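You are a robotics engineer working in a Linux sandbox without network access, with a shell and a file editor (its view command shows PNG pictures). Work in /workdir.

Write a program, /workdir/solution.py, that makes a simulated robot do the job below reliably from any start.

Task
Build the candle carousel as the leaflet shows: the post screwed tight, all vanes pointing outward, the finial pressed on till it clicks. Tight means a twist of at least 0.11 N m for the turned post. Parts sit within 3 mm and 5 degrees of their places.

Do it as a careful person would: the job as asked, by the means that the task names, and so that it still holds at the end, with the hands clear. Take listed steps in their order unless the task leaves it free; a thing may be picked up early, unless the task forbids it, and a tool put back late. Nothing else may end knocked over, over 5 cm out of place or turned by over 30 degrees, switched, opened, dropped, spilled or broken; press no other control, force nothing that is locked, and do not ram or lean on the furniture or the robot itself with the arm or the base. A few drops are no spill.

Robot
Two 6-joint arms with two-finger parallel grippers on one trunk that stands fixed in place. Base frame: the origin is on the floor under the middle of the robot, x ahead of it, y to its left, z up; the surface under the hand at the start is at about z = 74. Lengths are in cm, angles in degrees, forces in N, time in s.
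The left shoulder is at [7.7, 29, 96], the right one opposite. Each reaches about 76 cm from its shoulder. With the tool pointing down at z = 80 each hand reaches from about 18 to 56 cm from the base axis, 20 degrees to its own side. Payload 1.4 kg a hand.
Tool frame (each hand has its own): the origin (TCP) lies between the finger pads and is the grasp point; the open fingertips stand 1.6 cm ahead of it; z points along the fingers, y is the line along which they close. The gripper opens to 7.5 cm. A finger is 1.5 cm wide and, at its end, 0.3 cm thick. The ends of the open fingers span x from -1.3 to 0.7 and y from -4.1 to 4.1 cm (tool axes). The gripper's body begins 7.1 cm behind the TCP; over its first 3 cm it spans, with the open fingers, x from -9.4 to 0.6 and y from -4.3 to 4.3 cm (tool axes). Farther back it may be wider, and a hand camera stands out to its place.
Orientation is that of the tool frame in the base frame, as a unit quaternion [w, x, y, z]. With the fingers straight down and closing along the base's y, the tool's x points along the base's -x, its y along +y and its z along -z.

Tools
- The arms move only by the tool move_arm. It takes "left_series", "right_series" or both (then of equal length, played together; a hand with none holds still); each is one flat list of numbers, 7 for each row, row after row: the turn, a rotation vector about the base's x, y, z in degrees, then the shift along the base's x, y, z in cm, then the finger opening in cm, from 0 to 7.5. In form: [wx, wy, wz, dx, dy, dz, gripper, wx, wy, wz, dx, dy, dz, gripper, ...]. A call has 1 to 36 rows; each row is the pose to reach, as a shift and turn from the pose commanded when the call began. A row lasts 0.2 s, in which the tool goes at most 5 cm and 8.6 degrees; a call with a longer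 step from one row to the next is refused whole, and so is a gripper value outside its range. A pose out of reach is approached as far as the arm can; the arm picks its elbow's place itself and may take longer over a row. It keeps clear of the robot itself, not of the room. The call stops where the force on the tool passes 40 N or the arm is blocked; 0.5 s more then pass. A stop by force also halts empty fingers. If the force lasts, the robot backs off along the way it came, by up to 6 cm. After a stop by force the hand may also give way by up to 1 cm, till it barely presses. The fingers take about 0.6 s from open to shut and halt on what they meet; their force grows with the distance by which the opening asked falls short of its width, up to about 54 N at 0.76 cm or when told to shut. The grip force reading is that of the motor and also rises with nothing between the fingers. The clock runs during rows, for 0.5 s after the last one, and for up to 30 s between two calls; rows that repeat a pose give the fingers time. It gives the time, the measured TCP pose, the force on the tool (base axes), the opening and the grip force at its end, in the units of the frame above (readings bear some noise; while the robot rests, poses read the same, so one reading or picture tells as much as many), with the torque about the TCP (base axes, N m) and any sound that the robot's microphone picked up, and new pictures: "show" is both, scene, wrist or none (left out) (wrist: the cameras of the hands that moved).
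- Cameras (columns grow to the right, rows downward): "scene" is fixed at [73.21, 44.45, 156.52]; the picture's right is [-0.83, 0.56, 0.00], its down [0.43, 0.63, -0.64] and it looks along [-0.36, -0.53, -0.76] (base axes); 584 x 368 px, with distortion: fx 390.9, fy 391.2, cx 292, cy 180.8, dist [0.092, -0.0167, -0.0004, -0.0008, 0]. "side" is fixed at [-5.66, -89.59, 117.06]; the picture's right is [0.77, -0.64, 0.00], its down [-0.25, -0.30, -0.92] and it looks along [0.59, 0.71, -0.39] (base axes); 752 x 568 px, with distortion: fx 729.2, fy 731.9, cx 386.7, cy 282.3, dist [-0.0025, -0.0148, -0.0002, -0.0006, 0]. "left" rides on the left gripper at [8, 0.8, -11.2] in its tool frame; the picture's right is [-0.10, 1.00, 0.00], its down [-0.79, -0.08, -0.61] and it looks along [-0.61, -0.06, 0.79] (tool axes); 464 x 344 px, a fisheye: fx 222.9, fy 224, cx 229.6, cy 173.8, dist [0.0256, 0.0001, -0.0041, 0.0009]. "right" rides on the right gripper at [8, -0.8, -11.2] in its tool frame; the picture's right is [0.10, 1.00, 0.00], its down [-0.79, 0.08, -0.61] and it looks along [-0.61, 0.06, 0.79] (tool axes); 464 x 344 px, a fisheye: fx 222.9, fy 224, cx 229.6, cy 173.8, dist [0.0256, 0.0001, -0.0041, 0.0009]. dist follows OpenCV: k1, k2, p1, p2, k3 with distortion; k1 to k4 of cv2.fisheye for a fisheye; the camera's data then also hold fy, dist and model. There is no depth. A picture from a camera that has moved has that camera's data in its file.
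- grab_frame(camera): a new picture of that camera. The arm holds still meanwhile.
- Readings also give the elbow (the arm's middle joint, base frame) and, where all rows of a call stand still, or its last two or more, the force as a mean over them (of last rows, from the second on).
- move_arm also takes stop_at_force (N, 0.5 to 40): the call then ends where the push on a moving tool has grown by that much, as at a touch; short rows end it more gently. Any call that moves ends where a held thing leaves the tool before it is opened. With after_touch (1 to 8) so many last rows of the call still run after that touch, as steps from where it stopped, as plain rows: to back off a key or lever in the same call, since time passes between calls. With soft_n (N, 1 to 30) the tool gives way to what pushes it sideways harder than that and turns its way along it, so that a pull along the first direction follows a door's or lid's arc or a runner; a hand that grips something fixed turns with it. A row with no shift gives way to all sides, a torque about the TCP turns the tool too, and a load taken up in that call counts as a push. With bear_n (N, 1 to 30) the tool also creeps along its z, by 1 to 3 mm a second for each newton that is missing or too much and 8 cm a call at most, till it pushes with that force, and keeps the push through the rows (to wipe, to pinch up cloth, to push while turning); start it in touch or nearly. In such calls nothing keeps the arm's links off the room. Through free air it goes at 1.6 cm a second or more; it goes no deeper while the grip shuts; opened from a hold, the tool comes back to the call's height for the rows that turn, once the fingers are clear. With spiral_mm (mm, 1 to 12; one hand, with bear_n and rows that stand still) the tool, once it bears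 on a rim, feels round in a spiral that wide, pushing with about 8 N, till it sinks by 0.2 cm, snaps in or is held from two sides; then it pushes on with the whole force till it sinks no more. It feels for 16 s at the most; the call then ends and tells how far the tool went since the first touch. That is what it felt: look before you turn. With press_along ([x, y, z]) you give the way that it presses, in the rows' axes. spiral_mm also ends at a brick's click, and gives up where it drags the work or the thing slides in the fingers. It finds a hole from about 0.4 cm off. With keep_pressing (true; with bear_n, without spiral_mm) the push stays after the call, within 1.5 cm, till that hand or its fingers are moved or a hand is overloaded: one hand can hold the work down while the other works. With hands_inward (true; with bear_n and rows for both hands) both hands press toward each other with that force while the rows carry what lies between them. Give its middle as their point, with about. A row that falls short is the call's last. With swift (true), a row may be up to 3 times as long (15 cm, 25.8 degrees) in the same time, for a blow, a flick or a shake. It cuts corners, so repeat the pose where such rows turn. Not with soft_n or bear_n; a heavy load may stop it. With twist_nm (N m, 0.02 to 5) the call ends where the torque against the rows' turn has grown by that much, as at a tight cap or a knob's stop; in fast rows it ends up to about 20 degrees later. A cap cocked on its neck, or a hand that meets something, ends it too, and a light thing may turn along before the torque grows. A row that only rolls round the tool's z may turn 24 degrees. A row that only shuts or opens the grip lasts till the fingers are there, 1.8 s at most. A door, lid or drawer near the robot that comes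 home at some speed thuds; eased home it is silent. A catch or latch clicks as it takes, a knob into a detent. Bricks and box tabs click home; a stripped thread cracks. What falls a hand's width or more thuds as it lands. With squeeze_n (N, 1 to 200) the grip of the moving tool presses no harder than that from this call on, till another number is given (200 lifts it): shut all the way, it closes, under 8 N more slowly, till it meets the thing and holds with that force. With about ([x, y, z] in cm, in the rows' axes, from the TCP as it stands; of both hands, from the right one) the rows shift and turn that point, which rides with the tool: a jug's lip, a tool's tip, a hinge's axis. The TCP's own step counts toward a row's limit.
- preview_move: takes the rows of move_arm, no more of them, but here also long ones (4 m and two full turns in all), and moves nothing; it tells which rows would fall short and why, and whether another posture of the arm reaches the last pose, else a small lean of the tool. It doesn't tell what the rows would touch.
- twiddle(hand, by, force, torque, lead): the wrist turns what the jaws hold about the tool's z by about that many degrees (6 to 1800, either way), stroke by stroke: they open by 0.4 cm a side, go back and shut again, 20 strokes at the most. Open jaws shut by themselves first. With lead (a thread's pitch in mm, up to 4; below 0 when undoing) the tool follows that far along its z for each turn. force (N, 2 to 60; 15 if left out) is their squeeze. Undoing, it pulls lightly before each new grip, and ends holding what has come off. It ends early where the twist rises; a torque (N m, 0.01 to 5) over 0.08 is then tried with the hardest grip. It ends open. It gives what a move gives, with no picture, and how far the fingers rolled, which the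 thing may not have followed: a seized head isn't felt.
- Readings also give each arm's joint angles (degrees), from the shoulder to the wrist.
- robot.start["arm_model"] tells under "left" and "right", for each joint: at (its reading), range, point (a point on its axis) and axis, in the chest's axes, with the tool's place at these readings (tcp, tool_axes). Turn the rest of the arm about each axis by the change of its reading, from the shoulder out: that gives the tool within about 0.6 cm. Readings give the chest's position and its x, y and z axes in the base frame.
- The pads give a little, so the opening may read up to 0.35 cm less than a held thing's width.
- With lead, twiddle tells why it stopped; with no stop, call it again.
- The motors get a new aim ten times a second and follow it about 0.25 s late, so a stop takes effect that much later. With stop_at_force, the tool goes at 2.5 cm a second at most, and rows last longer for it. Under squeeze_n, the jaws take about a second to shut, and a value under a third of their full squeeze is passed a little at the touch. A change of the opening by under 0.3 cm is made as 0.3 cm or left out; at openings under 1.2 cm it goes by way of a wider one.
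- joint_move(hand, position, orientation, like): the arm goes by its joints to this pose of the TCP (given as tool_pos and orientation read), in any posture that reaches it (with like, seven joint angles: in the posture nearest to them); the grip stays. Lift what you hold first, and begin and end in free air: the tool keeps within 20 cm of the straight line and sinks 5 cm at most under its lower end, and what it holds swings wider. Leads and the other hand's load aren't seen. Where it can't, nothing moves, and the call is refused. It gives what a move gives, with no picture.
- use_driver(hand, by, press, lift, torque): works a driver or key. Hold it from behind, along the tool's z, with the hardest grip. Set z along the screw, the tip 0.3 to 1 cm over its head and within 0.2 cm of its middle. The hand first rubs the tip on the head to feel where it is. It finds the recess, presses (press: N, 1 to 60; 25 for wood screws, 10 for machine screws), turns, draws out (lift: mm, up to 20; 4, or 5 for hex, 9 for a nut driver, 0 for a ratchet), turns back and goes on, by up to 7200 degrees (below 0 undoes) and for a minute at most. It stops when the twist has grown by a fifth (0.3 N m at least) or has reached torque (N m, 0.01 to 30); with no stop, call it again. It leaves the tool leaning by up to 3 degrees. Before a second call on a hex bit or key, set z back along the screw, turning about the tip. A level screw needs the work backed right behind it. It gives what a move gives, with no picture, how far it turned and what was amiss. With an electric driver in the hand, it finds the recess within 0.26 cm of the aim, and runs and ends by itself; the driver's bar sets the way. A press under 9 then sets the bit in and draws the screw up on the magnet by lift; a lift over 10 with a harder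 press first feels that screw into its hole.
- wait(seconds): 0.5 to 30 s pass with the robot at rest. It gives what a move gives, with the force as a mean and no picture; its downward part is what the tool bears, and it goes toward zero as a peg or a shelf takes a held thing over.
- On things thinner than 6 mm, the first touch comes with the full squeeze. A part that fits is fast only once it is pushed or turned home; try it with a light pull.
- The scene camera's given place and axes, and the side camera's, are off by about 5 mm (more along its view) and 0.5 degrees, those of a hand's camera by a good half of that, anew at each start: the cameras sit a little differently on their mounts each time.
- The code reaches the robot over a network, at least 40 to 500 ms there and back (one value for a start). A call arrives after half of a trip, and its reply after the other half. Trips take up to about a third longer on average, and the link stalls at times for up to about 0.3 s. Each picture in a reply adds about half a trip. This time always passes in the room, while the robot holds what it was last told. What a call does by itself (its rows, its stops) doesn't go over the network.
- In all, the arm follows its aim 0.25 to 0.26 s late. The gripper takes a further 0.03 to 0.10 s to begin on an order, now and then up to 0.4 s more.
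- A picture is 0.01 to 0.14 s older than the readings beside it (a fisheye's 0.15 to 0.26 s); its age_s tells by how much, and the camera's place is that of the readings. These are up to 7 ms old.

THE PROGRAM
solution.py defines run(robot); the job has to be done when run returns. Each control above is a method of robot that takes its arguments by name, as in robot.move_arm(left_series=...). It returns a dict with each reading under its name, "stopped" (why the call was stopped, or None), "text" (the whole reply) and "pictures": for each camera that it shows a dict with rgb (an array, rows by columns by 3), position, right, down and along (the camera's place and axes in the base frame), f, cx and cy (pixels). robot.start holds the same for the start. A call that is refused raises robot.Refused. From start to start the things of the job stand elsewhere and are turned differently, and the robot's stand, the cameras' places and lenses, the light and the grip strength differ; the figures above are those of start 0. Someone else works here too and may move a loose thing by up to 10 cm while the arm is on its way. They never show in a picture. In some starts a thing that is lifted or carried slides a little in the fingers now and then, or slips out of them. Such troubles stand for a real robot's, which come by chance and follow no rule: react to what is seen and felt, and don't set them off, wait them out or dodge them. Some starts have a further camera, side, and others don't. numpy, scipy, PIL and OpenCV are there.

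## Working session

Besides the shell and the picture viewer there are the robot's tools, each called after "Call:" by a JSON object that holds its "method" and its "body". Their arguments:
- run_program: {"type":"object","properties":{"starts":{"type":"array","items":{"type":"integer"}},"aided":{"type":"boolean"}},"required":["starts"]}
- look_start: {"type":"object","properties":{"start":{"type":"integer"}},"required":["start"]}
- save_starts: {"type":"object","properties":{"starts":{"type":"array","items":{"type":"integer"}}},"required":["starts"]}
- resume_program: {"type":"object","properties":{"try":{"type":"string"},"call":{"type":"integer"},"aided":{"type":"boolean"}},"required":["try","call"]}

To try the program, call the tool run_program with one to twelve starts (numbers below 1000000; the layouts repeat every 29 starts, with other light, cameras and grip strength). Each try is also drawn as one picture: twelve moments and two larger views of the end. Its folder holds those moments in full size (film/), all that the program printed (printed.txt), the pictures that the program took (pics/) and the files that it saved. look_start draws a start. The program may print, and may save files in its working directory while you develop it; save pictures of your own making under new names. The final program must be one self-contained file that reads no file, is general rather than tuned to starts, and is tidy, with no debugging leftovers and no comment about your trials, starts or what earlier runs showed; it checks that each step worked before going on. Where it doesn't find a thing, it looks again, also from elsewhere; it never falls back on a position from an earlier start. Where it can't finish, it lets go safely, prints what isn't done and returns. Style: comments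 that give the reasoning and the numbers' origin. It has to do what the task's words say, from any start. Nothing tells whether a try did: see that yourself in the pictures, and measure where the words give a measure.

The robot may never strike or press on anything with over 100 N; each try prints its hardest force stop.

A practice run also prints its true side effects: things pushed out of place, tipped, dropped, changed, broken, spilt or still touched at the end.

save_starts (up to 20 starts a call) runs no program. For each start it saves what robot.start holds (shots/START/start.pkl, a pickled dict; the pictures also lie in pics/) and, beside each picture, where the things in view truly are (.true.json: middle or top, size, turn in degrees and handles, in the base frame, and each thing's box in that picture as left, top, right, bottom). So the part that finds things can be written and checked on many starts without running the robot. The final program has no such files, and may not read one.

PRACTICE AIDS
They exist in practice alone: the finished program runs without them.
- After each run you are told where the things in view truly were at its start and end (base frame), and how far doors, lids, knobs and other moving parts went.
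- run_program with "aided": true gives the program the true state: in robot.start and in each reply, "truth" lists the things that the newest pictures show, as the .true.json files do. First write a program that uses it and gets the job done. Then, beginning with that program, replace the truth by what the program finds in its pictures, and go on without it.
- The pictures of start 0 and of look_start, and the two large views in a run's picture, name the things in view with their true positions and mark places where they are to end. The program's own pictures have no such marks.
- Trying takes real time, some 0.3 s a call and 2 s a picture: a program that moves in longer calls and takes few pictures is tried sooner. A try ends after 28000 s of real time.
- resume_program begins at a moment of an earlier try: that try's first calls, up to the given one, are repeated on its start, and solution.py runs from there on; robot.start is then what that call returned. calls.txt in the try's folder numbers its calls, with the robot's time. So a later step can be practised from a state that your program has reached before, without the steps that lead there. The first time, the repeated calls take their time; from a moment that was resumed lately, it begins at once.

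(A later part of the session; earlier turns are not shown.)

View /workdir/runs/042_start116/film.png

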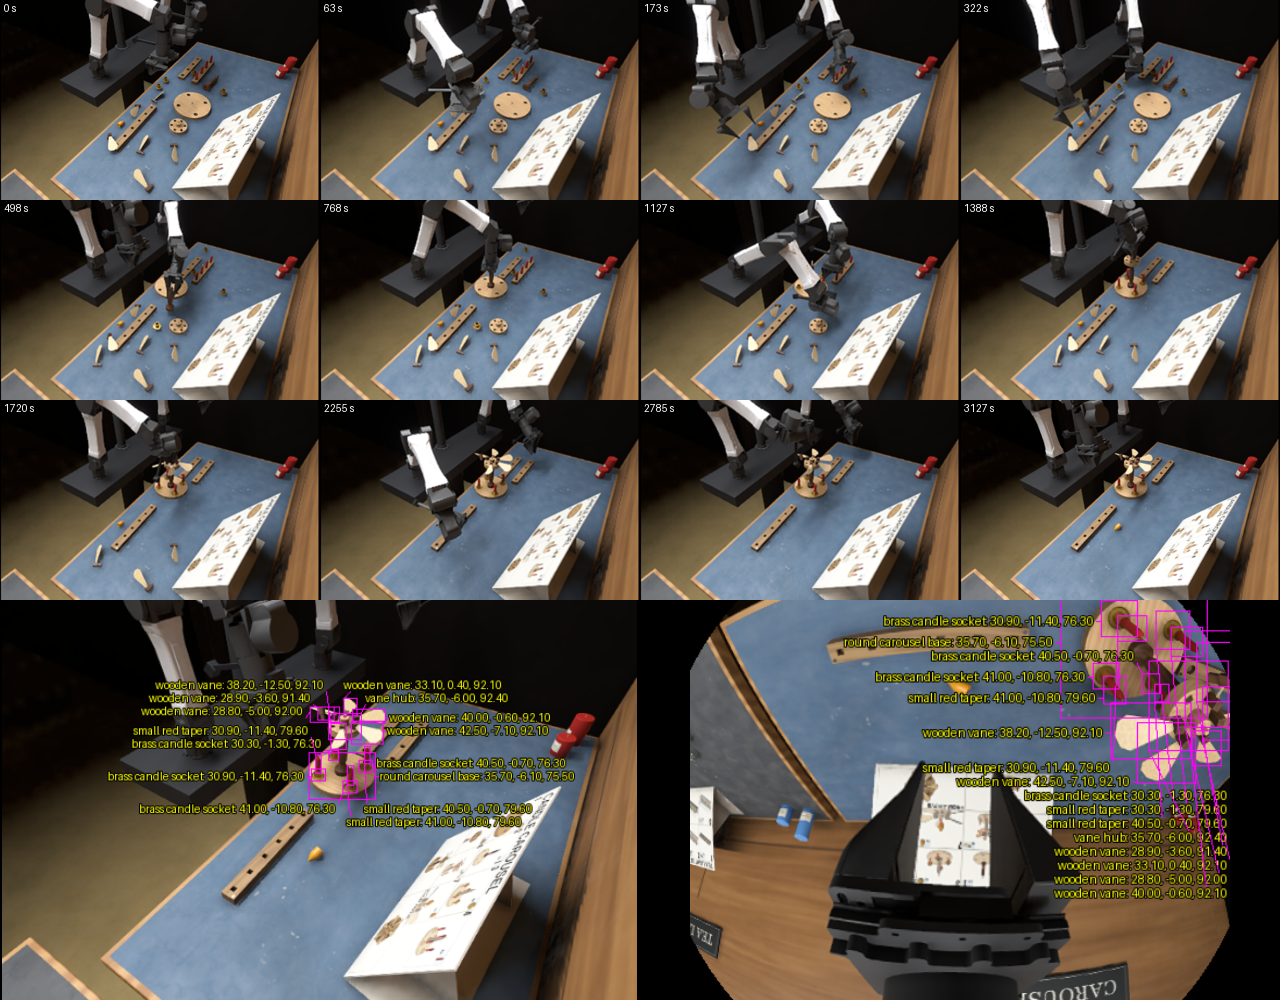

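```bash
cd /workdir && grep -n "" runs/042_start116/trace.txt | sed -n '330,537p' | cut -c1-260
```

```text
330:[685 1662s] watch [-2.23 21.87  2.6 ]
331:[687 1664s] look vane 0.75 [-0.03  0.23 -0.16] hub 0.74 [ 0.09 -0.07  0.05] post 0.74 [ 0.03 -0.09 -0.02] base 0.81 [ 0.04 -0.05  0.  ] vane 0.74 [ 0.56 -0.33 -0.08]
332:[687 1664s] off [-0.11 -0.34  2.52] [-0.98 -0.57 -0.75] grip [-0.11  0.56 -0.12  0.01  0.   -0.04]
333:[690 1668s] look vane 0.72 [ 0.    0.08 -0.02] hub 0.73 [0.02 0.05 0.01] post 0.73 [ 0.    0.   -0.02] base 0.83 [0.   0.03 0.  ] vane 0.69 [-0.01  0.08  0.02]
334:[690 1668s] off [-0.04 -0.04  1.8 ] [-0.13  0.08 -0.31] grip [ 0.01 -0.05  0.    0.    0.    0.  ]
335:[695 1673s] look vane 0.74 [-0.02 -0.06  0.06] hub 0.72 [-0.01  0.02 -0.01] post 0.76 [ 0.    0.01 -0.  ] base 0.83 [-0.    0.02  0.  ] vane 0.66 [-0.2   0.08  0.03]
336:[695 1673s] off [ 0.04 -0.02  1.8 ] [ 0.08 -0.51  0.55] grip [ 0.02 -0.03  0.02  0.   -0.    0.  ]
337:[698 1680s] look vane 0.73 [0.02 0.04 0.  ] hub 0.71 [-0.02 -0.01  0.05] post 0.68 [-0.01  0.08  0.06] base 0.82 [ 0. -0.  0.] vane 0.64 [-0.13  0.14  0.01]
338:[698 1680s] off [-0.03 -0.19  1.27] [ 1.14 -2.34 -2.63] grip [ 0.   -0.01  0.06  0.   -0.    0.  ]
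339:[698 1680s] dip vane False False
340:[701 1685s] look vane 0.76 [-0.07  0.04 -0.06] hub 0.73 [ 0.01  0.02 -0.05] post 0.78 [ 0.02 -0.08 -0.05] base 0.84 [ 0.   -0.01  0.  ] vane 0.85 [-0.    0.18  0.06]
341:[701 1685s] off [0.05 0.   2.59] [-0.72  2.32  0.43] grip [ 0.01 -0.54  0.08  0.04  0.   -0.03]
342:[707 1692s] look vane 0.73 [ 0.03 -0.04  0.01] hub 0.72 [-0.03  0.    0.01] post 0.74 [-0.   -0.01  0.  ] base 0.85 [-0.    0.01  0.  ] vane 0.78 [-0.01  0.01  0.01]
343:[707 1692s] off [0.01 0.05 1.8 ] [ 0.16 -0.47 -0.36] grip [-0.   -0.    0.05  0.    0.    0.  ]
344:[710 1698s] look vane 0.72 [-0.04  0.03  0.  ] hub 0.74 [ 0.01 -0.01 -0.  ] post 0.72 [0.   0.03 0.01] base 0.84 [0.01 0.   0.  ] vane 0.77 [ 0.   -0.01 -0.04]
345:[710 1698s] off [-0.06 -0.06  1.28] [ 0.12 -0.67  0.08] grip [ 0.02  0.01 -0.01 -0.    0.    0.  ]
346:[710 1698s] dip vane False False
347:[713 1704s] look vane 0.72 [ 0.06 -0.03 -0.04] hub 0.73 [-0.02  0.03 -0.  ] post 0.73 [-0.01 -0.02 -0.01] base 0.83 [-0.01  0.    0.  ] vane 0.74 [-0.04  0.04  0.04]
348:[713 1704s] off [0.15 0.22 2.72] [-0.11 -0.3   0.19] grip [ 0.27 -0.14  0.18 -0.02  0.    0.05]
349:[719 1712s] look vane 0.74 [ 0.07 -0.05  0.08] hub 0.75 [ 0.02 -0.02 -0.  ] post 0.72 [0.   0.01 0.01] base 0.83 [0.   0.01 0.  ] vane 0.78 [ 0.05 -0.05 -0.01]
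350:[719 1712s] off [-0.09 -0.1   1.88] [-0.25 -0.45  0.34] grip [-0.   -0.02  0.03 -0.    0.   -0.  ]
351:[724 1718s] look vane 0.75 [-0.03  0.04 -0.02] hub 0.72 [ 0.    0.02 -0.  ] post 0.73 [ 0.01 -0.   -0.  ] base 0.82 [ 0.01 -0.    0.  ] vane 0.8 [-0.01  0.04  0.01]
352:[724 1718s] off [-0.13 -0.06  1.55] [-0.11 -0.97  0.56] grip [ 0.01  0.04 -0.02 -0.    0.   -0.  ]
353:[727 1724s] look vane 0.73 [-0.   -0.05  0.04] hub 0.72 [ 0.02 -0.02  0.06] post 0.71 [-0.01  0.07  0.05] base 0.82 [-0.01  0.    0.  ] vane 0.58 [ 0.15 -0.11 -0.08]
354:[727 1724s] off [-0.04 -0.15  1.25] [ 0.46 -3.07 -2.55] grip [ 0.02  0.03  0.01 -0.    0.   -0.  ]
355:[727 1724s] dip vane False False
356:[730 1729s] look vane 0.76 [ 0.01 -0.   -0.01] hub 0.74 [-0.    0.01 -0.05] post 0.71 [-0.01 -0.08 -0.03] base 0.84 [-0.01 -0.02  0.  ] vane 0.64 [-0.03  0.17  0.07]
357:[730 1729s] off [-0.08  0.13  2.76] [-0.51  2.7   0.23] grip [ 0.21  0.25  0.27 -0.03  0.    0.01]
358:[733 1733s] look vane 0.73 [ 0.01  0.01 -0.04] hub 0.72 [ 0.01 -0.01 -0.01] post 0.69 [-0.    0.   -0.01] base 0.84 [-0.01  0.01  0.  ] vane 0.64 [ 0.11 -0.08 -0.02]
359:[733 1733s] off [ 0.11 -0.11  1.69] [-0.14 -0.12 -0.7 ] grip [ 0.01  0.02 -0.01  0.    0.    0.  ]
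360:[736 1738s] look vane 0.68 [-0.01  0.02  0.03] hub 0.72 [0.01 0.01 0.01] post 0.69 [0.01 0.07 0.04] base 0.84 [0.02 0.   0.  ] vane 0.66 [-0.1   0.03  0.01]
361:[736 1738s] off [ 0.03 -0.05  0.97] [0.28 0.13 0.35] grip [ 0.02  0.01 -0.01 -0.    0.   -0.  ]
362:[736 1738s] dip vane False True
363:[738 1745s] sink 3 [-0.02  0.14 -0.15 -0.04  0.03  0.01] [1.4, -0.5, 8.2] 
364:[743 1755s] look hub 0.71 [ 0.01 -0.02 -0.02] post 0.7 [-0.   -0.03 -0.01] base 0.83 [-0.01  0.    0.  ] vane 0.82 [-0.03 -0.14 -0.12] vane 0.69 [ 0.11 -0.18 -0.13]
365:[743 1755s] left [-2.33 -1.09  1.23  0.06 -0.06  0.02]
366:[743 1755s] STEP 743 cpu 153 fitted 12
367:[743 1757s] pick vane right 33 0 [ 45.7 -46.2  75.3] 23
368:[746 1764s] look vane 0.89 [ 0.01 -0.02 -0.03]
369:[748 1766s] look vane 0.85 [ 0.03  0.02 -0.03]
370:[753 1772s] closed 1.29 [-0.18  0.3  -0.26 -0.11  0.02 -0.05]
371:[755 1775s] look vane 0.82 [0.04 0.03 0.06]
372:[755 1775s] put vane [ 52.  -21.8  74.7] 83 0
373:[757 1780s] look vane 0.89 [ 0.11 -0.08 -0.1 ]
374:[759 1783s] down [-0.01  0.01 -0.1   0.01  0.05 -0.02]
375:[763 1787s] look vane 0.86 [-0.03 -0.04  0.01]
376:[763 1788s] pick vane right 104 0 [ 48.3 -21.6  75.2] 24
377:[766 1793s] look vane 0.9 [-0.02  0.14  0.15]
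378:[768 1795s] look vane 0.92 [-0.01 -0.01  0.03]
379:[771 1799s] closed 1.29 [ 0.39  0.28  0.19  0.05 -0.03  0.17]
380:[773 1802s] look vane 0.92 [-0.    0.14 -0.07]
381:[775 1813s] watch [-8.09  8.79  3.63]
382:[777 1815s] look vane 0.66 [ 0.17  0.13 -0.2 ] hub 0.72 [-0.04 -0.06  0.02] post 0.67 [0.01 0.01 0.01] base 0.93 [0.01 0.02 0.  ] vane 0.8 [ 0.03 -0.04  0.05] vane 0.67 [ 0.02 -0.03  0.09]
383:[777 1815s] off [-0.    0.29  2.46] [-0.48 -0.09 -1.58] grip [ 0.82  0.82 -0.2  -0.    0.    0.21]
384:[781 1820s] look vane 0.66 [ 0.05 -0.08 -0.02] hub 0.7 [ 0.05 -0.03 -0.04] post 0.7 [ 0.03  0.   -0.02] base 0.91 [0.02 0.   0.  ] vane 0.81 [ 0.05 -0.08 -0.04] vane 0.66 [-0.01 -0.03 -0.03]
385:[781 1821s] off [-0.02  0.    1.81] [-0.03  0.59 -0.33] grip [-0.02 -0.02  0.03  0.    0.    0.  ]
386:[785 1825s] look vane 0.67 [-0.   -0.   -0.01] hub 0.69 [ 0.02 -0.02 -0.  ] post 0.7 [ 0.01 -0.    0.01] base 0.91 [ 0.02 -0.01  0.  ] vane 0.83 [ 0.    0.01 -0.02] vane 0.71 [ 0.03 -0.01  0.  ]
387:[785 1825s] off [0.   0.08 1.8 ] [0.36 0.12 0.45] grip [-0.05 -0.1   0.03 -0.    0.    0.  ]
388:[788 1831s] look vane 0.63 [ 0.06 -0.04 -0.06] hub 0.69 [-0.    0.03 -0.04] post 0.71 [ 0.01 -0.03 -0.01] base 0.92 [ 0.   -0.01  0.  ] vane 0.77 [0.02 0.02 0.04] vane 0.59 [0.08 0.34 0.03]
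389:[788 1831s] off [ 0.01 -0.06  1.07] [ 2.12 -0.04  0.08] grip [-0.13 -0.05  0.07  0.    0.    0.  ]
390:[788 1831s] dip vane False True
391:[790 1840s] sink 3 [-0.27 -0.12  0.11  0.12  0.03 -0.03] [-5.4, -0.6, 2.5] 
392:[795 1850s] look hub 0.62 [ 0.   -0.06  0.01] post 0.72 [-0.02  0.03  0.02] base 0.92 [ 0.  0. -0.] vane 0.77 [ 0.07 -0.11 -0.04] vane 0.71 [-0.   -0.22 -0.14] vane 0.75 [ 0.08 -0.07 -0.02]
393:[795 1850s] left [-3.31  0.57 -0.36  0.04 -0.    0.04]
394:[795 1850s] STEP 795 cpu 158 fitted 13
395:[795 1851s] spin right -4 4 4
396:[798 1857s] look hub 0.82 [-0.11  0.18  0.03] post 0.71 [-0.22  0.15 -0.  ] base 0.98 [-0.05  0.04  0.  ] vane 0.86 [-0.05  0.16 -0.06] vane 0.88 [-0.04  0.13  0.09] vane 0.9 [-0.11  0.13  0.04]
397:[801 1864s] closed 0.72 [ 0.16 -0.17  0.14  0.07  0.03  0.05]
398:[805 1875s] look hub 0.8 [ 0.03 -0.15 -0.01] post 0.87 [ 0.18 -0.22 -0.03] base 0.94 [-0.01 -0.1   0.  ] vane 0.78 [-0.02 -0.07 -0.06] vane 0.9 [-0.05 -0.06  0.05] vane 0.84 [-0.02 -0.08  0.15]
399:[805 1875s] pick vane right 104 0 [ 33.4 -60.   75.3] 24
400:[807 1879s] look vane 0.89 [ 0.02 -0.11  0.1 ]
401:[809 1881s] look vane 0.9 [-0.01 -0.02  0.03]
402:[814 1886s] closed 1.29 [ 0.42 -0.29 -0.29  0.04  0.02 -0.1 ]
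403:[816 1889s] look vane 0.9 [ 0.02  0.07 -0.03]
404:[819 1903s] watch [-7.41  7.5   6.24]
405:[821 1905s] look vane 0.69 [ 0.14  0.05 -0.16] hub 0.77 [-0.08  0.1   0.03] post 0.76 [ 0.   0.1 -0. ] base 0.96 [-0.01  0.1   0.  ] vane 0.75 [-0.03 -0.01 -0.09] vane 0.79 [-0.07  0.15  0.  ] vane 0.79 [-0.06  0.09  0.  ]
406:[821 1905s] off [0.01 0.01 2.49] [-1.57 -0.44 -0.14] grip [ 0.27  1.39 -0.05 -0.01 -0.    0.1 ]
407:[827 1913s] look vane 0.68 [-0.   -0.02 -0.08] hub 0.73 [0.   0.   0.04] post 0.77 [0.09 0.02 0.01] base 0.97 [ 0.03 -0.    0.  ] vane 0.76 [-0.02  0.06  0.05] vane 0.74 [ 0.03 -0.07  0.04] vane 0.76 [0.03 0.02 0.06]
408:[827 1913s] off [0.14 0.06 1.87] [ 0.63 -0.49 -0.61] grip [ 0.1  -0.24  0.07 -0.   -0.   -0.  ]
409:[830 1916s] look vane 0.71 [0.04 0.01 0.1 ] hub 0.75 [ 0.06 -0.02 -0.02] post 0.71 [-0.    0.01 -0.02] base 0.95 [ 0.02 -0.01  0.  ] vane 0.95 [ 0.02 -0.    0.18] vane 0.75 [ 0.05 -0.   -0.04] vane 0.74 [ 0.05 -0.03 -0.05]
410:[830 1916s] off [0.   0.08 1.79] [ 0.44  0.59 -0.98] grip [ 0.07 -0.13  0.01 -0.    0.   -0.  ]
411:[833 1922s] look vane 0.77 [ 0.09 -0.08 -0.12] hub 0.68 [-0.02  0.02 -0.03] post 0.78 [-0.15  0.01 -0.01] base 0.93 [-0.02  0.02  0.  ] vane 0.9 [ 0.09 -0.12  0.17] vane 0.73 [ 0.16 -0.01 -0.  ] vane 0.55 [ 0.22 -0.02 -0.15]
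412:[833 1922s] off [ 0.09 -0.08  1.24] [ 0.83 -3.03 -0.88] grip [ 0.02 -0.23  0.14  0.   -0.   -0.  ]
413:[833 1922s] dip vane False False
414:[836 1930s] guessed vane 0.33 256 273
415:[836 1930s] look vane 0.69 [-0.11  0.05  0.02] hub 0.74 [ 0.09 -0.02  0.03] post 0.78 [0.2  0.06 0.01] base 0.97 [ 0.03 -0.02 -0.  ] vane 0.91 [-0.01 -0.1  -0.2 ] vane 0.63 [ 0.   -0.06 -0.17] vane 0.74 [-0.05  0.1   0.04]
416:[836 1930s] off [-0.24  0.11  2.58] [-2.19  2.9  -1.6 ] grip [ 0.06  0.05  0.14 -0.02 -0.   -0.  ]
417:[842 1938s] look vane 0.63 [0.09 0.   0.1 ] hub 0.77 [ 0.03 -0.   -0.02] post 0.69 [-0.05 -0.    0.  ] base 0.95 [ 0.01 -0.    0.  ] vane 0.94 [ 0.01  0.   -0.  ] vane 0.82 [ 0.02 -0.04  0.05] vane 0.7 [ 0.01 -0.01 -0.01]
418:[842 1938s] off [0.12 0.11 2.08] [ 0.21 -0.84  0.14] grip [ 0.05 -0.05 -0.03 -0.   -0.   -0.  ]
419:[845 1941s] look vane 0.69 [-0.01 -0.04 -0.01] hub 0.74 [ 0.02 -0.    0.02] post 0.83 [0.07 0.   0.02] base 0.96 [ 0.01 -0.   -0.  ] vane 0.94 [ 0.01 -0.    0.01] vane 0.75 [ 0.05 -0.03  0.03] vane 0.73 [ 0.01 -0.02  0.04]
420:[845 1941s] off [0.02 0.07 1.74] [ 0.18  0.19 -0.06] grip [ 0.09 -0.13 -0.01  0.    0.   -0.  ]
421:[848 1947s] look vane 0.76 [ 0.03  0.   -0.09] hub 0.74 [-0.03  0.01 -0.02] post 0.84 [-0.06 -0.   -0.01] base 0.96 [-0.03  0.01  0.  ] vane 0.88 [-0.02 -0.08  0.04] vane 0.73 [-0.04  0.03  0.03] vane 0.7 [ 0.04 -0.04  0.01]
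422:[848 1947s] off [-0.01 -0.05  0.81] [-0.23  0.14 -0.19] grip [-0.08 -0.07  0.08  0.01  0.    0.  ]
423:[848 1947s] dip vane False True
424:[850 1956s] sink 3 [ 0.14 -0.73  0.1   0.03 -0.02 -0.04] [8.4, -2.3, 2.5] 
425:[855 1964s] look hub 0.76 [ 0.03 -0.01 -0.03] post 0.78 [ 0.01 -0.09 -0.05] base 0.92 [-0.    0.01  0.  ] vane 0.72 [ 0.11 -0.23 -0.04] vane 0.93 [ 0.06  0.41 -0.01] vane 0.81 [-0.16  0.31  0.07] vane 0.76 [-0.25 -0.07  0.04]
426:[855 1964s] left [-2.14  0.3   0.42  0.07 -0.03  0.04]
427:[855 1964s] STEP 855 cpu 163 fitted 14
428:[855 1966s] pick vane right 56 0 [ 58.5 -42.5  75.3] 39
429:[857 1970s] look vane 0.78 [ 0.14  0.06 -0.1 ]
430:[859 1972s] look vane 0.68 [ 0.03 -0.06 -0.02]
431:[862 1976s] closed 0.15 [-0.41 -0.29 -0.14 -0.16  0.31  0.07]
432:[864 1978s] look vane 0.73 [-0.14 -0.04 -0.02]
433:[864 1978s] put vane [ 44.7 -38.5  74.7] 83 0
434:[866 1982s] look vane 0.78 [-0.12 -0.05  0.05]
435:[868 1986s] down [ 0.04  0.15  0.2  -0.07 -0.27  0.16]
436:[872 1991s] look vane 0.84 [-0.02  0.17 -0.01]
437:[872 1991s] spin right -4 4 4
438:[875 1997s] guessed post 0.47 308 307
439:[875 1997s] look hub 0.79 [-0.16  0.    0.07] post 0.47 [-0.5   0.03  0.06] base 0.96 [-0.03  0.01 -0.  ] vane 0.9 [-0.18 -0.01  0.06] vane 0.87 [-0.18 -0.01  0.1 ] vane 0.88 [-0.13 -0.06  0.  ] vane 0.9 [-0.1   0.03  0.06]
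440:[878 2005s] closed 0.69 [ 0.37 -0.08 -0.14  0.07 -0.01  0.1 ]
441:[882 2016s] look hub 0.77 [ 0.01 -0.08 -0.01] post 0.68 [-0.12 -0.15 -0.02] base 0.97 [-0.02 -0.12  0.  ] vane 0.82 [ 0.   -0.07  0.03] vane 0.92 [ 0.01 -0.06 -0.06] vane 0.81 [-0.02 -0.08 -0.07] vane 0.9 [-0.03 -0.06  0.01]
442:[882 2016s] pick vane right 104 0 [ 48.2 -39.2  75.3] 24
443:[884 2020s] look vane 0.86 [ 0.04 -0.1   0.05]
444:[886 2022s] look vane 0.84 [ 0.04 -0.    0.02]
445:[889 2025s] closed 1.29 [ 0.24  0.06 -0.1  -0.01 -0.02  0.12]
446:[891 2028s] look vane 0.82 [-0.09 -0.1   0.02]
447:[893 2039s] watch [-5.25  8.41  8.42]
448:[895 2041s] look vane 0.73 [ 0.1   0.06 -0.09] hub 0.73 [-0.04  0.09 -0.  ] post 0.84 [0.5  0.05 0.01] base 0.92 [0.01 0.06 0.  ] vane 0.77 [-0.04  0.11 -0.05] vane 0.78 [-0.02  0.15 -0.08] vane 0.78 [ 0.03  0.02 -0.12] vane 0.82 [-0.09  0.14 -0.01]
449:[895 2041s] off [0.07 0.03 2.6 ] [-0.48 -0.49 -0.21] grip [ 0.29  0.87 -0.26  0.06 -0.    0.08]
450:[901 2050s] look vane 0.7 [ 0.06 -0.08 -0.1 ] hub 0.74 [ 0.02  0.01 -0.02] post 0.81 [ 0.02  0.03 -0.01] base 0.98 [0.01 0.03 0.  ] vane 0.79 [ 0.01 -0.02 -0.02] vane 0.72 [ 0.01  0.02 -0.04] vane 0.78 [-0.09 -0.04  0.04] vane 0.81 [ 0.01 -0.01 -0.07]
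451:[901 2050s] off [ 0.02 -0.15  1.73] [-0.35 -0.16 -0.34] grip [-0.02  0.04 -0.02 -0.    0.   -0.  ]
452:[904 2054s] look vane 0.69 [-0.07  0.05  0.07] hub 0.75 [-0.   -0.02  0.02] post 0.82 [-0.01 -0.02  0.01] base 0.97 [ 0.   -0.02  0.  ] vane 0.79 [-0.    0.01  0.02] vane 0.8 [-0.01 -0.09  0.05] vane 0.92 [0.02 0.08 0.21] vane 0.78 [ 0.02 -0.02  0.03]
453:[904 2054s] off [-0.05  0.04  1.99] [ 0.3  -1.04  0.41] grip [ 0.    0.05 -0.01 -0.    0.   -0.  ]
454:[907 2061s] look vane 0.7 [ 0.12 -0.13 -0.07] hub 0.69 [ 0.06 -0.04 -0.04] post 0.71 [ 0.02  0.03 -0.  ] base 0.93 [0.   0.01 0.  ] vane 0.74 [ 0.02 -0.06 -0.08] vane 0.71 [ 0.1  -0.    0.06] vane 0.95 [ 0.05 -0.09  0.  ] vane 0.67 [ 0.03 -0.06 -0.12]
455:[907 2061s] off [ 0.03 -0.08  0.93] [-1.57 -0.48  0.68] grip [-0.08  0.07  0.08  0.   -0.    0.  ]
456:[907 2061s] dip vane False True
457:[909 2072s] sink 3 [ 0.39 -0.16 -0.06  0.04 -0.02  0.01] [7.6, 0.7, 3.2] 
458:[914 2084s] look hub 0.74 [ 0.   -0.02 -0.01] post 0.77 [ 0.03 -0.07 -0.06] base 0.93 [ 0.01 -0.02  0.  ] vane 0.78 [-0.04 -0.06  0.04] vane 0.66 [-0.03 -0.03 -0.04] vane 0.82 [0.01 0.   0.11] vane 0.9 [ 0.04  0.   -0.04] vane 0.64 [-0.   -0.01  0.03]
459:[914 2084s] left [-2.48  0.25 -0.23  0.02 -0.05  0.09]
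460:[914 2084s] STEP 914 cpu 169 fitted 15
461:[914 2085s] pick vane right 129 0 [ 54.6 -58.4  75.3] 42
462:[916 2091s] look vane 0.81 [-0.17 -0.06 -0.13]
463:[918 2093s] look vane 0.65 [ 0.   -0.09  0.06]
464:[922 2097s] closed 0.12 [ 1.09  0.04 -0.05  0.02 -0.01  0.28]
465:[924 2100s] look vane 0.85 [ 0.01  0.02 -0.02]
466:[924 2100s] put vane [ 51.6 -41.1  74.7] 83 0
467:[926 2104s] look vane 0.84 [ 0.01  0.07 -0.06]
468:[928 2108s] down [-0.09 -0.28  0.04 -0.06 -0.04 -0.07]
469:[932 2112s] look vane 0.74 [-0.23  0.02  0.01]
470:[932 2113s] spin right -4 4 4
471:[935 2119s] guessed post 0.51 356 356
472:[935 2119s] look hub 0.74 [-0.12  0.    0.1 ] post 0.51 [-0.48  0.2   0.08] base 0.91 [-0.03  0.01 -0.  ] vane 0.9 [-0.04  0.02  0.1 ] vane 0.91 [-0.05 -0.07  0.05] vane 0.9 [-0.1  -0.01  0.01] vane 0.91 [-0.15 -0.02  0.16] vane 0.83 [-0.07  0.05  0.08]
473:[939 2128s] closed 0.69 [0.42 0.21 0.09 0.05 0.03 0.13]
474:[943 2139s] look hub 0.71 [ 0.07 -0.04 -0.03] post 0.64 [ 0.24  0.   -0.03] base 0.95 [ 0.02 -0.08  0.  ] vane 0.89 [ 0.05 -0.05 -0.01] vane 0.91 [ 0.07 -0.02 -0.04] vane 0.83 [ 0.06 -0.02  0.03] vane 0.9 [ 0.06 -0.02 -0.09] vane 0.79 [ 0.05 -0.06 -0.06]
475:[943 2139s] pick vane right 104 0 [ 48.1 -39.5  75.2] 24
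476:[946 2146s] look vane 0.92 [ 0.22 -0.09  0.13]
477:[948 2148s] look vane 0.89 [ 0.06 -0.02  0.03]
478:[951 2151s] closed 1.29 [ 0.25  0.37  0.16  0.09 -0.08  0.23]
479:[953 2153s] look vane 0.9 [0.08 0.08 0.02]
480:[955 2167s] watch [-8.24  6.94 12.17]
481:[957 2169s] look vane 0.68 [ 0.12  0.23 -0.08] hub 0.73 [-0.02  0.05  0.  ] post 0.74 [ 0.18 -0.15  0.01] base 0.9 [-0.02  0.1   0.  ] vane 0.81 [-0.06  0.14 -0.  ] vane 0.88 [0.01 0.1  0.07] vane 0.72 [-0.01  0.11 -0.01] vane 0.81 [ 0.04  0.08 -0.06] vane
482:[957 2169s] off [-0.05  0.2   2.47] [ 0.47  0.3  -1.46] grip [ 0.63 -0.03  0.04  0.02  0.    0.25]
483:[963 2177s] look vane 0.7 [ 0.05 -0.1  -0.08] hub 0.77 [ 0.04  0.02 -0.01] post 0.78 [0.05 0.   0.01] base 0.85 [0.01 0.03 0.  ] vane 0.82 [ 0.05 -0.03 -0.05] vane 0.88 [0.01 0.02 0.02] vane 0.75 [ 0.04 -0.03 -0.03] vane 0.8 [ 0.02 -0.   -0.03] vane 0.92 [
484:[963 2177s] off [ 0.14 -0.06  1.86] [ 0.01  0.42 -0.6 ] grip [ 0.04  0.01  0.04 -0.    0.   -0.  ]
485:[968 2183s] look vane 0.68 [0.   0.01 0.03] hub 0.79 [ 0.01 -0.03 -0.01] post 0.77 [ 0.01 -0.01 -0.  ] base 0.87 [ 0.04 -0.03  0.  ] vane 0.76 [ 0.01 -0.03 -0.03] vane 0.87 [-0.   -0.02  0.01] vane 0.74 [-0.02 -0.04  0.02] vane 0.81 [ 0.   -0.02  0.02] van
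486:[968 2183s] off [-0.14  0.1   1.9 ] [0.69 0.42 0.73] grip [ 0.01  0.04 -0.03 -0.    0.   -0.  ]
487:[971 2186s] look vane 0.69 [ 0.01 -0.05 -0.07] hub 0.76 [ 0. -0. -0.] post 0.75 [-0.01 -0.02 -0.01] base 0.99 [-0.   -0.01  0.  ] vane 0.81 [-0.02  0.02 -0.  ] vane 0.88 [ 0.02 -0.01 -0.01] vane 0.76 [ 0.01 -0.02 -0.01] vane 0.81 [ 0.   -0.01 -0.01] vane 0
488:[971 2186s] off [0.04 0.   1.83] [0.25 0.06 0.81] grip [ 0.01  0.03 -0.01 -0.    0.   -0.  ]
489:[974 2193s] look vane 0.75 [ 0.08 -0.04 -0.16] hub 0.72 [ 0.02 -0.04 -0.01] post 0.75 [ 0.01  0.   -0.01] base 0.95 [ 0.   -0.01  0.  ] vane 0.72 [ 0.09 -0.17  0.05] vane 0.87 [ 0.09 -0.06 -0.11] vane 0.76 [ 0.05 -0.04 -0.03] vane 0.74 [ 0.1  -0.1  -0.27] 
490:[974 2193s] off [ 0.04 -0.08  0.77] [-0.24 -0.15  0.07] grip [-0.13  0.16  0.01 -0.    0.   -0.  ]
491:[974 2193s] dip vane False True
492:[976 2204s] sink 3 [-0.16  0.23 -0.13  0.01 -0.03 -0.23] [1.2, 1.3, 5.2] 
493:[981 2221s] guessed vane 0.28 346 350
494:[981 2221s] look hub 0.79 [-0.01  0.03 -0.  ] post 0.77 [-0.07  0.01 -0.01] base 0.94 [-0.04 -0.02  0.  ] vane 0.28 [-0.59  0.19  0.31] vane 0.87 [ 0.14 -0.11  0.06] vane 0.8 [-0.29 -0.08  0.03] vane 0.85 [-0.02 -0.19  0.11] vane 0.69 [ 0.22 -0.    0.27] v
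495:[981 2221s] FAILURE Lost('the vane is not where it was') expect < leave < fit < step < work
496:[995 2259s] guessed vane 0.22 737 740
497:[995 2273s] guessed vane 0.21 737 742
498:[995 2273s] inspect [('base', (0.84)), ('hub', (0.64)), ('taper', (0.87)), ('taper', (0.89)), ('taper', (0.84)), ('taper', (0.82)), ('vane', (0.21)), ('vane', (0.71)), ('vane', (0.74)), ('vane', (0.75)), ('socket', (0.73)), ('vane', (0.72)), ('socket', (0.
499:[995 2273s] seated? vane 0.27 [ 7.41 -0.58 -0.64  0.13  0.3  -0.53]
500:[1012 2321s] found 0 [] missing ['vane'] [[40.0, 1.0, 77.0], [37.0, 9.0, 77.0]]
501:[1012 2326s] found 0 [] missing ['vane'] [[37.0, 14.0, 77.0], [37.0, 9.0, 77.0], [44.0, 6.0, 80.0]]
502:[1012 2330s] found 0 [] missing ['vane'] [[40.0, 1.0, 77.0], [37.0, 9.0, 77.0], [43.0, 7.0, 78.0]]
503:[1040 2391s] found 0 [] missing ['vane'] [[43.0, -8.0, 78.0], [65.0, -74.0, 75.0], [70.0, -74.0, 75.0]]
504:[1040 2399s] found 0 [] missing ['vane'] [[65.0, -74.0, 75.0], [62.0, -74.0, 75.0], [70.0, -75.0, 75.0]]
505:[1040 2407s] found 0 [] missing ['vane'] [[65.0, -74.0, 75.0], [62.0, -74.0, 75.0], [44.0, -7.0, 77.0]]
506:[1048 2434s] found 0 [] missing ['vane'] []
507:[1048 2434s] found 0 [] missing ['vane'] []
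508:[1048 2434s] found 0 [] missing ['vane'] []
509:[1066 2471s] found 0 [] missing ['vane'] [[28.0, -20.0, 76.0], [42.0, -11.0, 77.0], [44.0, -10.0, 76.0]]
510:[1066 2476s] found 0 [] missing ['vane'] [[28.0, -20.0, 76.0], [43.0, -10.0, 77.0], [44.0, -8.0, 77.0]]
511:[1066 2480s] found 0 [] missing ['vane'] [[28.0, -21.0, 76.0], [43.0, -10.0, 77.0], [44.0, -9.0, 77.0]]
512:[1094 2544s] found 0 [] missing ['vane'] [[36.0, 24.0, 76.0], [37.0, 23.0, 77.0], [36.0, 27.0, 77.0]]
513:[1094 2554s] found 0 [] missing ['vane'] [[37.0, 23.0, 77.0], [43.0, -10.0, 77.0], [45.0, 27.0, 77.0]]
514:[1094 2564s] found 0 [] missing ['vane'] [[37.0, 27.0, 77.0]]
515:[1110 2611s] found 0 [] missing ['vane'] [[46.0, 23.0, 77.0], [40.0, 7.0, 76.0], [42.0, 13.0, 77.0]]
516:[1110 2614s] found 0 [] missing ['vane'] [[40.0, 7.0, 77.0], [42.0, 13.0, 77.0], [46.0, 22.0, 77.0]]
517:[1110 2616s] found 0 [] missing ['vane'] [[40.0, 7.0, 77.0], [46.0, 23.0, 77.0], [42.0, 13.0, 77.0]]
518:[1110 2616s] STEP 1110 cpu 300 fitted 16
519:[1110 2616s] pick finial right 14 0 [ 29.7 -42.4  75.1] 22
520:[1113 2626s] look finial 0.9 [ 0.02  0.03 -0.02]
521:[1115 2628s] look finial 0.86 [-0.02 -0.02 -0.  ]
522:[1118 2631s] closed 2.19 [ 0.43  0.03  0.02  0.08 -0.05  0.02]
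523:[1120 2634s] look finial 0.85 [-0.07  0.01  0.01]
524:[1122 2647s] watch [-8.54  8.37  4.03]
525:[1124 2650s] guessed vane 0.16 288 281
526:[1124 2650s] look finial 0.71 [ 0.03  0.07 -0.11] hub 0.63 [-0.03  0.04  0.05] post 0.36 [ 0.03 -0.04  0.12] base None [ 0.03 -0.    0.  ] vane 0.81 [-0.03  0.02 -0.04] vane 0.65 [0.   0.03 0.08] vane 0.68 [-0.05  0.08 -0.03] vane 0.7 [-0.08  0.08 -0.01] v
527:[1124 2650s] FAILURE Lost('the vane is not where it was') expect < measure < enter < fit < step < work
528:[1134 2680s] guessed vane 0.16 684 692
529:[1134 2687s] guessed vane 0.3 694 694
530:[1134 2687s] inspect [('base', (0.81)), ('hub', (0.66)), ('taper', (0.57)), ('taper', (0.81)), ('taper', (0.65)), ('taper', (0.76)), ('vane', (0.74)), ('vane', (0.78)), ('vane', (0.82)), ('socket', (0.59)), ('vane', (0.83)), ('socket', (0.61)), ('post', (0
531:[1134 2687s] seated? vane 0.14 [-1.19 -3.52  2.    0.05  0.    0.15]
532:[1142 2718s] found 0 [] missing ['vane'] [[38.0, 2.0, 77.0], [40.0, 2.0, 77.0], [48.0, -19.0, 75.0]]
533:[1142 2722s] found 0 [] missing ['vane'] [[38.0, 2.0, 77.0], [47.0, -17.0, 75.0], [48.0, -19.0, 75.0]]
534:[1142 2725s] found 0 [] missing ['vane'] [[38.0, 2.0, 77.0], [48.0, -19.0, 75.0], [48.0, -19.0, 75.0]]
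535:[1156 2772s] found 0 [] missing ['vane'] [[38.0, -22.0, 75.0], [69.0, -69.0, 76.0], [43.0, -10.0, 77.0]]
536:[1156 2780s] found 0 [] missing ['vane'] [[38.0, -23.0, 75.0], [65.0, -74.0, 76.0], [66.0, -75.0, 75.0]]
537:[1156 2787s] found 0 [] missing ['vane'] [[27.0, -71.0, 75.0], [38.0, -22.0, 76.0], [65.0, -69.0, 76.0]]
```

```bash
cd /workdir && cat src/90_job.py
```

```text
# ---------------------------------------------------------------------------------------------
# The job, in the leaflet's order.
# ---------------------------------------------------------------------------------------------

ORDER = ("post", "socket", "taper", "hub", "vane", "finial")


class Job(Fitter):
    base_set = post_tight = holes_known = checked = False
    unsure = False      # whether what is built has to be looked over before going on
    current = None      # the part in work
    blocked = None      # a part that no hand could get at

    def choose_site(self):
        """Between the racks, where both hands reach and one can stand upright over the post."""
        points = moved(self.bench.pose, box(np.arange(7, 22, 0.5), np.arange(-12, 12, 0.5), (0,)))
        points = points[self.bench.solids().clearance(spheres(points + UP)[:, None], 15) > 10.3]
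        near, far = np.sort(cdist(points[:, :2], [(6, 30), (6, -30)])).T
        overhang = np.maximum(10.5 - moved(inverse(self.bench.pose), points)[:, 0], 0)
        cost = np.maximum(near - 42, 0) + 0.15 * np.abs(far - 44) + 0.3 * overhang + np.maximum(33 - points[:, 0], 0)
        self.site = points[np.argmin(cost)]

    def seats_at_site(self, kind):
        """The poses in which a part of this kind may come to sit, before the base is there."""
        hub = BASE_TOP + POST_SHOULDER
        seat = {"base": shift(), "post": shift(z=BASE_TOP), "socket": BASE_HOLES @ shift(z=-DISH),
                "taper": BASE_HOLES @ shift(z=CUP_FLOOR - DISH), "hub": shift(z=hub), "vane": shift(z=hub) @ HUB_HOLES,
                "finial": shift(z=hub + HUB_BOSS)}[kind]
        return shift(*self.site) @ (seat[..., None, :, :] @ ROUND).reshape(-1, 4, 4)

    def set_base(self):
        """Clear the site, and bring the base there by its stud."""
        self.current, seats = self.the("base"), self.seats_at_site("base")
        in_the_way = [t for t in self.parts if t.kind != "base"
                      and norm((moved(t.pose, t.shape.marks) - self.site)[:, :2]).min() < 12]
        if in_the_way and self.current.in_hand is None:
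            part = min(in_the_way, key=lambda t: (t.tries, -t.middle[2]))
            return self.move_aside(part, self.seats_at_site(part.kind))
        self.put_down(self.fetch(self.current, seats, LIFT), seats)
        self.base_set = True

    def find_holes(self):
        """The base may have turned along as the post came tight."""
        base = self.the("base")
        points, known = moved(base.pose, circle(norm(BASE_HOLES[0, :2, 3]), BASE_TOP + 0.1, 12)), np.zeros((12, 3, 3))
        eyes = [arm for arm in self.arms if self.viewpoint(arm, points, known, (16, 26), self.the("post").solids())]
        if not eyes:
            raise Failed("no view of the base's holes")
        self.look(eyes, {base: STANDING})
        turn_to_holes(self.views, base)
        self.expect(eyes, {base: STANDING / 2})
        self.holes_known = True

    def places(self, kind, turns=ROUND):
        """The free places for a part of this kind, each as a host and a seat in that."""
        host, height = {"post": ("base", BASE_TOP + THREAD), "socket": ("base", -DISH), "taper": ("socket", CUP_FLOOR),
                        "hub": ("post", POST_SHOULDER), "vane": ("hub", 0), "finial": ("hub", HUB_BOSS)}[kind]
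        hosts = [t for t in self.built() if t.kind == host]
        if kind in ("socket", "vane"):
            holes = [(t, hole) for t in hosts for hole in self.free_holes(t)]
        else:
            holes = [(t, np.eye(4)) for t in hosts if not any(p.host is t and p.kind == kind for p in self.parts)]
        turns = turns[:1] if kind == "vane" else turns
        return [(t, hole @ shift(z=height) @ turned) for t, hole in holes for turned in turns]

    def fit(self, part):
        self.current, rise = part, ENTRY[part.kind] + HOVER

        def poses():
            return np.array([host.pose @ seat for host, seat in self.places(part.kind)])

        if part.kind == "vane":
            arm = self.fetch(part, self.the("hub").pose @ ROUND @ HUB_HOLES[0], rise, self.spin_for)
        else:
            arm = self.fetch(part, poses(), rise)
        host, seat = self.places(part.kind)[self.best_of(arm, poses(), rise)]
        self.clicked = False
        self.enter(arm, host, seat)
        for push in (9, 15) * (part.kind == "finial"):
            if not self.clicked:
                self.sink(arm, host, seat, push)
        self.leave(arm, host, seat)

    def tighten(self, post):
        self.current, post.anchor = post, None
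        self.screw(post)
        if post.seat[2, 3] > BASE_TOP + 0.8 * THREAD:
            raise Failed("the post is stiff before it is down")
        post.seat = post.anchor = shift(z=BASE_TOP)
        carry_along(self.parts)
        self.post_tight = True

    def hemmed_in(self):
        """The loose parts that would be hard to get at under the vanes."""
        near = [t for t in self.loose() if t.in_hand is None and t.tries < 3 and norm((t.middle - self.site)[:2]) < 32]
        return [t for t in near if self.picks(t, more=[self.wheel_to_come(t)]).min() > self.picks(t).min() + HOP]

    # ----- checking, and getting over mishaps -----

    def built(self):
        return [t for t in self.parts if t.line()[-1].kind == "base"]

    def turns(self):
        """Guesses at the turn of the base and hub: their holes on dark spots, which leaves 4 or 6 ways."""
        guesses = []
        for thing in (t for t in self.built() if t.kind in ("base", "hub")):
            probe = Thing(thing.kind, thing.pose)
            turn_to_holes(self.views, probe)
            name, pose = ("seat", inverse(thing.host.pose) @ probe.pose) if thing.host else ("pose", probe.pose)
            guesses += [[(thing, name, pose @ turn(Z, yaw))] for yaw in range(0, 360, 60 if thing.host else 90)]
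        return guesses

    def find_base(self):
        """The base has been moved; what is fitted to it has gone along."""
        base = self.the("base")
        was = base.pose
        base.pose = shift(z=-TABLE) @ was       # out of the way of the search
        carry_along(self.parts)
        self.parts.remove(base)
        try:
            self.recover(was[:3, 3])
            was = self.the("base").pose
            self.parts.remove(self.the("base"))
        finally:
            base.pose = was
            self.parts.append(base)
            carry_along(self.parts)
        if self.the("post").host:
            self.site = base.pose[:3, 3]
        self.base_set &= norm(base.pose[:3, 3] - self.site) < 2 and base.tilt < 1

    def find_seated(self):
        """A part that is missing may sit in its place after all."""
        for kind in ORDER:
            for host, seat in self.places(kind, ROUND[:1]) * (kind in self.missing()):
                part = Thing(kind, host.pose @ seat)
                share = settle(self.views, part, self.things())
                trace("seated?", kind, round(share, 2), numbers(inverse(host.pose @ seat) @ part.pose))
                if share > 0.5 and norm((part.pose - host.pose @ seat)[:3, 3]) < 0.4 and kind in self.missing():
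                    part.host, part.seat = host, inverse(host.pose) @ part.pose
                    self.parts.append(part)

    def inspect(self):
        """Look what is built over from all sides. A part that isn't seen in its place counts as loose
        again, if it is found elsewhere."""
        for _ in range(2):
            built, self.views = self.built(), []
            points = np.vstack([moved(t.pose, spread(t.shape.halo, 12 if t.kind == "base" else 3)) for t in built])
            self.sweep(points, np.zeros((len(points), 3, 3)), 3, (18, 30))
            if not self.views:
                raise Failed("no view of the carousel")
            for _ in range(2):
                shares = self.match(self.views, {t: t.doubt for t in built}, (9, 6, 4, 3, 2), self.turns())
            trace("inspect", [(t.kind, shares[t] and round(shares[t], 2)) for t in built])
            if not below(shares[self.the("base")], 0.45):
                break
            self.find_base()
        gone = [t for t in built if any(below(shares[h], ABSENT) for h in t.line()
                                        if h.kind != "base" and not (h.kind == "post" and self.post_tight))]
        self.parts = [t for t in self.parts if t not in gone]
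        self.find_seated()
        with suppress(Failed):
            self.recover(self.the("base").middle if gone else self.last_seen)
        for thing in gone:
            if thing.kind in self.missing() and thing.host in self.parts + gone:
                self.parts.append(thing)
        self.unsure = False

    def forget(self, part):
        """A part isn't where it was thought to be."""
        if part.host or part.kind == "base":
            self.unsure = True
        elif part in self.parts:
            self.parts.remove(part)
            self.last_seen, self.tries[part.kind] = part.middle, part.tries

    def regroup(self, failure):
        """Get the hands out of what they were doing, and note what has to be found again."""
        part, lost = self.current, failure.part if isinstance(failure, Lost) else None
        self.current = None
        if part is not None:
            part.tries += 1
        if lost is not None and lost.in_hand is None:
            self.forget(lost)
        self.holes_known &= any(t.kind == "socket" and t.host for t in self.parts)
        self.unsure |= self.base_set and any(norm((a.pose[:3, 3] - self.site)[:2]) < 13 for a in self.arms)
        for arm in self.arms:
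            held = arm.held
            if held is not None:
                self.shut(arm, GRASPS[held.kind].squeeze)
                if arm.gap < EMPTY:
                    held.in_hand = held.anchor = arm.held = None
                    if held.kind == "base":
                        held.pose = frame(held.pose[:3, 0], UP, np.r_[held.pose[:2, 3], TABLE])
                    self.forget(held)
                elif held is lost or held.tries % 2 == 0 or not self.base_set or not GRASPS[held.kind].fits[arm.grasp]:
                    arm.grasp_spoilt = held.kind != "base"
            with suppress(Failed):
                if arm.held is not None:
                    self.retreat(arm, LIFT * UP)
                elif arm.grip == 0 or self.obstacles(arm).clearance(carried(arm.pose, hand_spheres(arm.gap))) < 0.8:
                    self.let_go(arm, arm.gap + 1.2 * (arm.grip == 0))
        if isinstance(failure, Blocked):
            self.blocked = failure.part

    def unblock(self, part):
        """If loose parts close by keep the hands from a part, move away the one that does so most."""
        points = spheres(moved(part.pose, part.shape.marks))
        near = sorted((t for t in self.loose() if t is not part and t.solids().clearance(points, 15) < 14),
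                      key=lambda t: t.solids().clearance(points, 15) + 3 * t.tries)

        def ways(without):
            slews = (0,) if part.tilt < 20 else (0, 30, -30)
            return sum(np.isfinite(self.picks(part, slew, without)).sum() for slew in slews)

        if near and ways(near) > ways([]):
            neighbour = max(near[:4], key=lambda t: ways([t]) / (1 + 9 * t.tries))
            self.move_aside(neighbour, self.seats_at_site(neighbour.kind))

    # ----- the whole -----

    def loose(self):
        return [t for kind in ORDER for t in self.parts if t.kind == kind and not t.host]

    def step(self):
        """Do the next thing that isn't done. Tells whether there was one."""
        self.current, loose = None, self.loose()
        spoilt = [arm for arm in self.arms if arm.held is not None and arm.grasp_spoilt]
        adrift = [arm for arm in self.arms if arm.adrift]
        if adrift:      # the joint move was refused where it stood
            with suppress(Failed):
                self.rest(adrift[0])
            self.renew_aim(adrift[0])
            if adrift[0].adrift:
                raise Failed(f"the {adrift[0].name} arm's commanded pose is unknown")
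        elif self.site is None:
            self.survey()
            self.choose_site()
        elif self.unsure and self.the("base").in_hand is None:
            self.inspect()
        elif self.missing():
            self.unsure = self.base_set     # should it not be found on the bench, it may be on the carousel
            self.recover(self.last_seen)
            self.unsure = False
        elif spoilt:
            self.current = spoilt[0].held
            self.put_down(spoilt[0])
        elif self.blocked:
            part, self.blocked = self.blocked, None
            self.unblock(part)
        elif not self.base_set:
            self.set_base()
        elif self.the("post").host and not self.post_tight:
            self.tighten(self.the("post"))
        elif self.post_tight and not self.holes_known:
            self.find_holes()
        elif loose and loose[0].kind == "vane" and not self.wheel() and (hemmed_in := self.hemmed_in()):
            self.move_aside(hemmed_in[0], self.seats_at_site(hemmed_in[0].kind))
        elif loose:     # of its kind: one in a hand or on the carousel, else the least troublesome, else the topmost
            self.fit(min((t for t in loose if t.kind == loose[0].kind), key=lambda t: (
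                t.in_hand is None, t.tries - 2 * (norm((t.middle - self.site)[:2]) < 10), -t.middle[2])))
        elif not self.clicked:
            self.current = self.the("finial")
            self.press(self.current)
        elif not self.checked:
            self.inspect()
            self.checked = not self.loose()
        else:
            return False
        return True

    def work(self):
        """Go through the steps. Returns None when all is done, else the failure that ended it."""
        failure, failures = None, []
        for _ in range(200):    # a job without setbacks has about 30 steps
            try:
                if failure:
                    self.regroup(failure)
                    failure = None
                if not self.step():
                    return None
                save_step(self)
            except Exception as error:      # whatever it was, the way on is to look again
                failure = error
                failures.append(str(error))
                print("Setback:", error)
                trace_failure(self, error)
                if len(failures) >= 40 or failures[-8:].count(str(error)) >= (4 if self.missing() else 7):
                    return error
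        return Failed("the steps led in a circle")

    def stand_clear(self):
        """Put down whatever is held, and take both hands away."""
        with suppress(Exception):
            self.regroup(None)
        for arm in self.arms:
            if arm.held is not None and arm.held.kind != "base":
                with suppress(Exception):
                    self.put_down(arm)
            if arm.held is not None:
                with suppress(Exception):
                    self.glide(arm, shift(z=TABLE - moved(arm.held.pose, arm.held.shape.points)[:, 2].min()) @ arm.pose)
                with suppress(Exception):
                    self.let_go(arm, arm.gap + 1.5)
        for arm in self.arms * 2:       # twice, as one may be in the other's way
            with suppress(Exception):
                self.rest(arm)


def run(robot):
    job = Job(robot)
    failure = job.work()
    job.stand_clear()
    if failure is None:
        return print("The carousel is built.")
    undone = [t.kind for t in job.loose()] + job.missing()
    undone += ["screwing the post tight"] * (not job.post_tight) + ["the finial's click"] * (not job.clicked)
    print(f"Gave up because {failure}. Not done: {', '.join(undone) or 'the last check'}.")
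```

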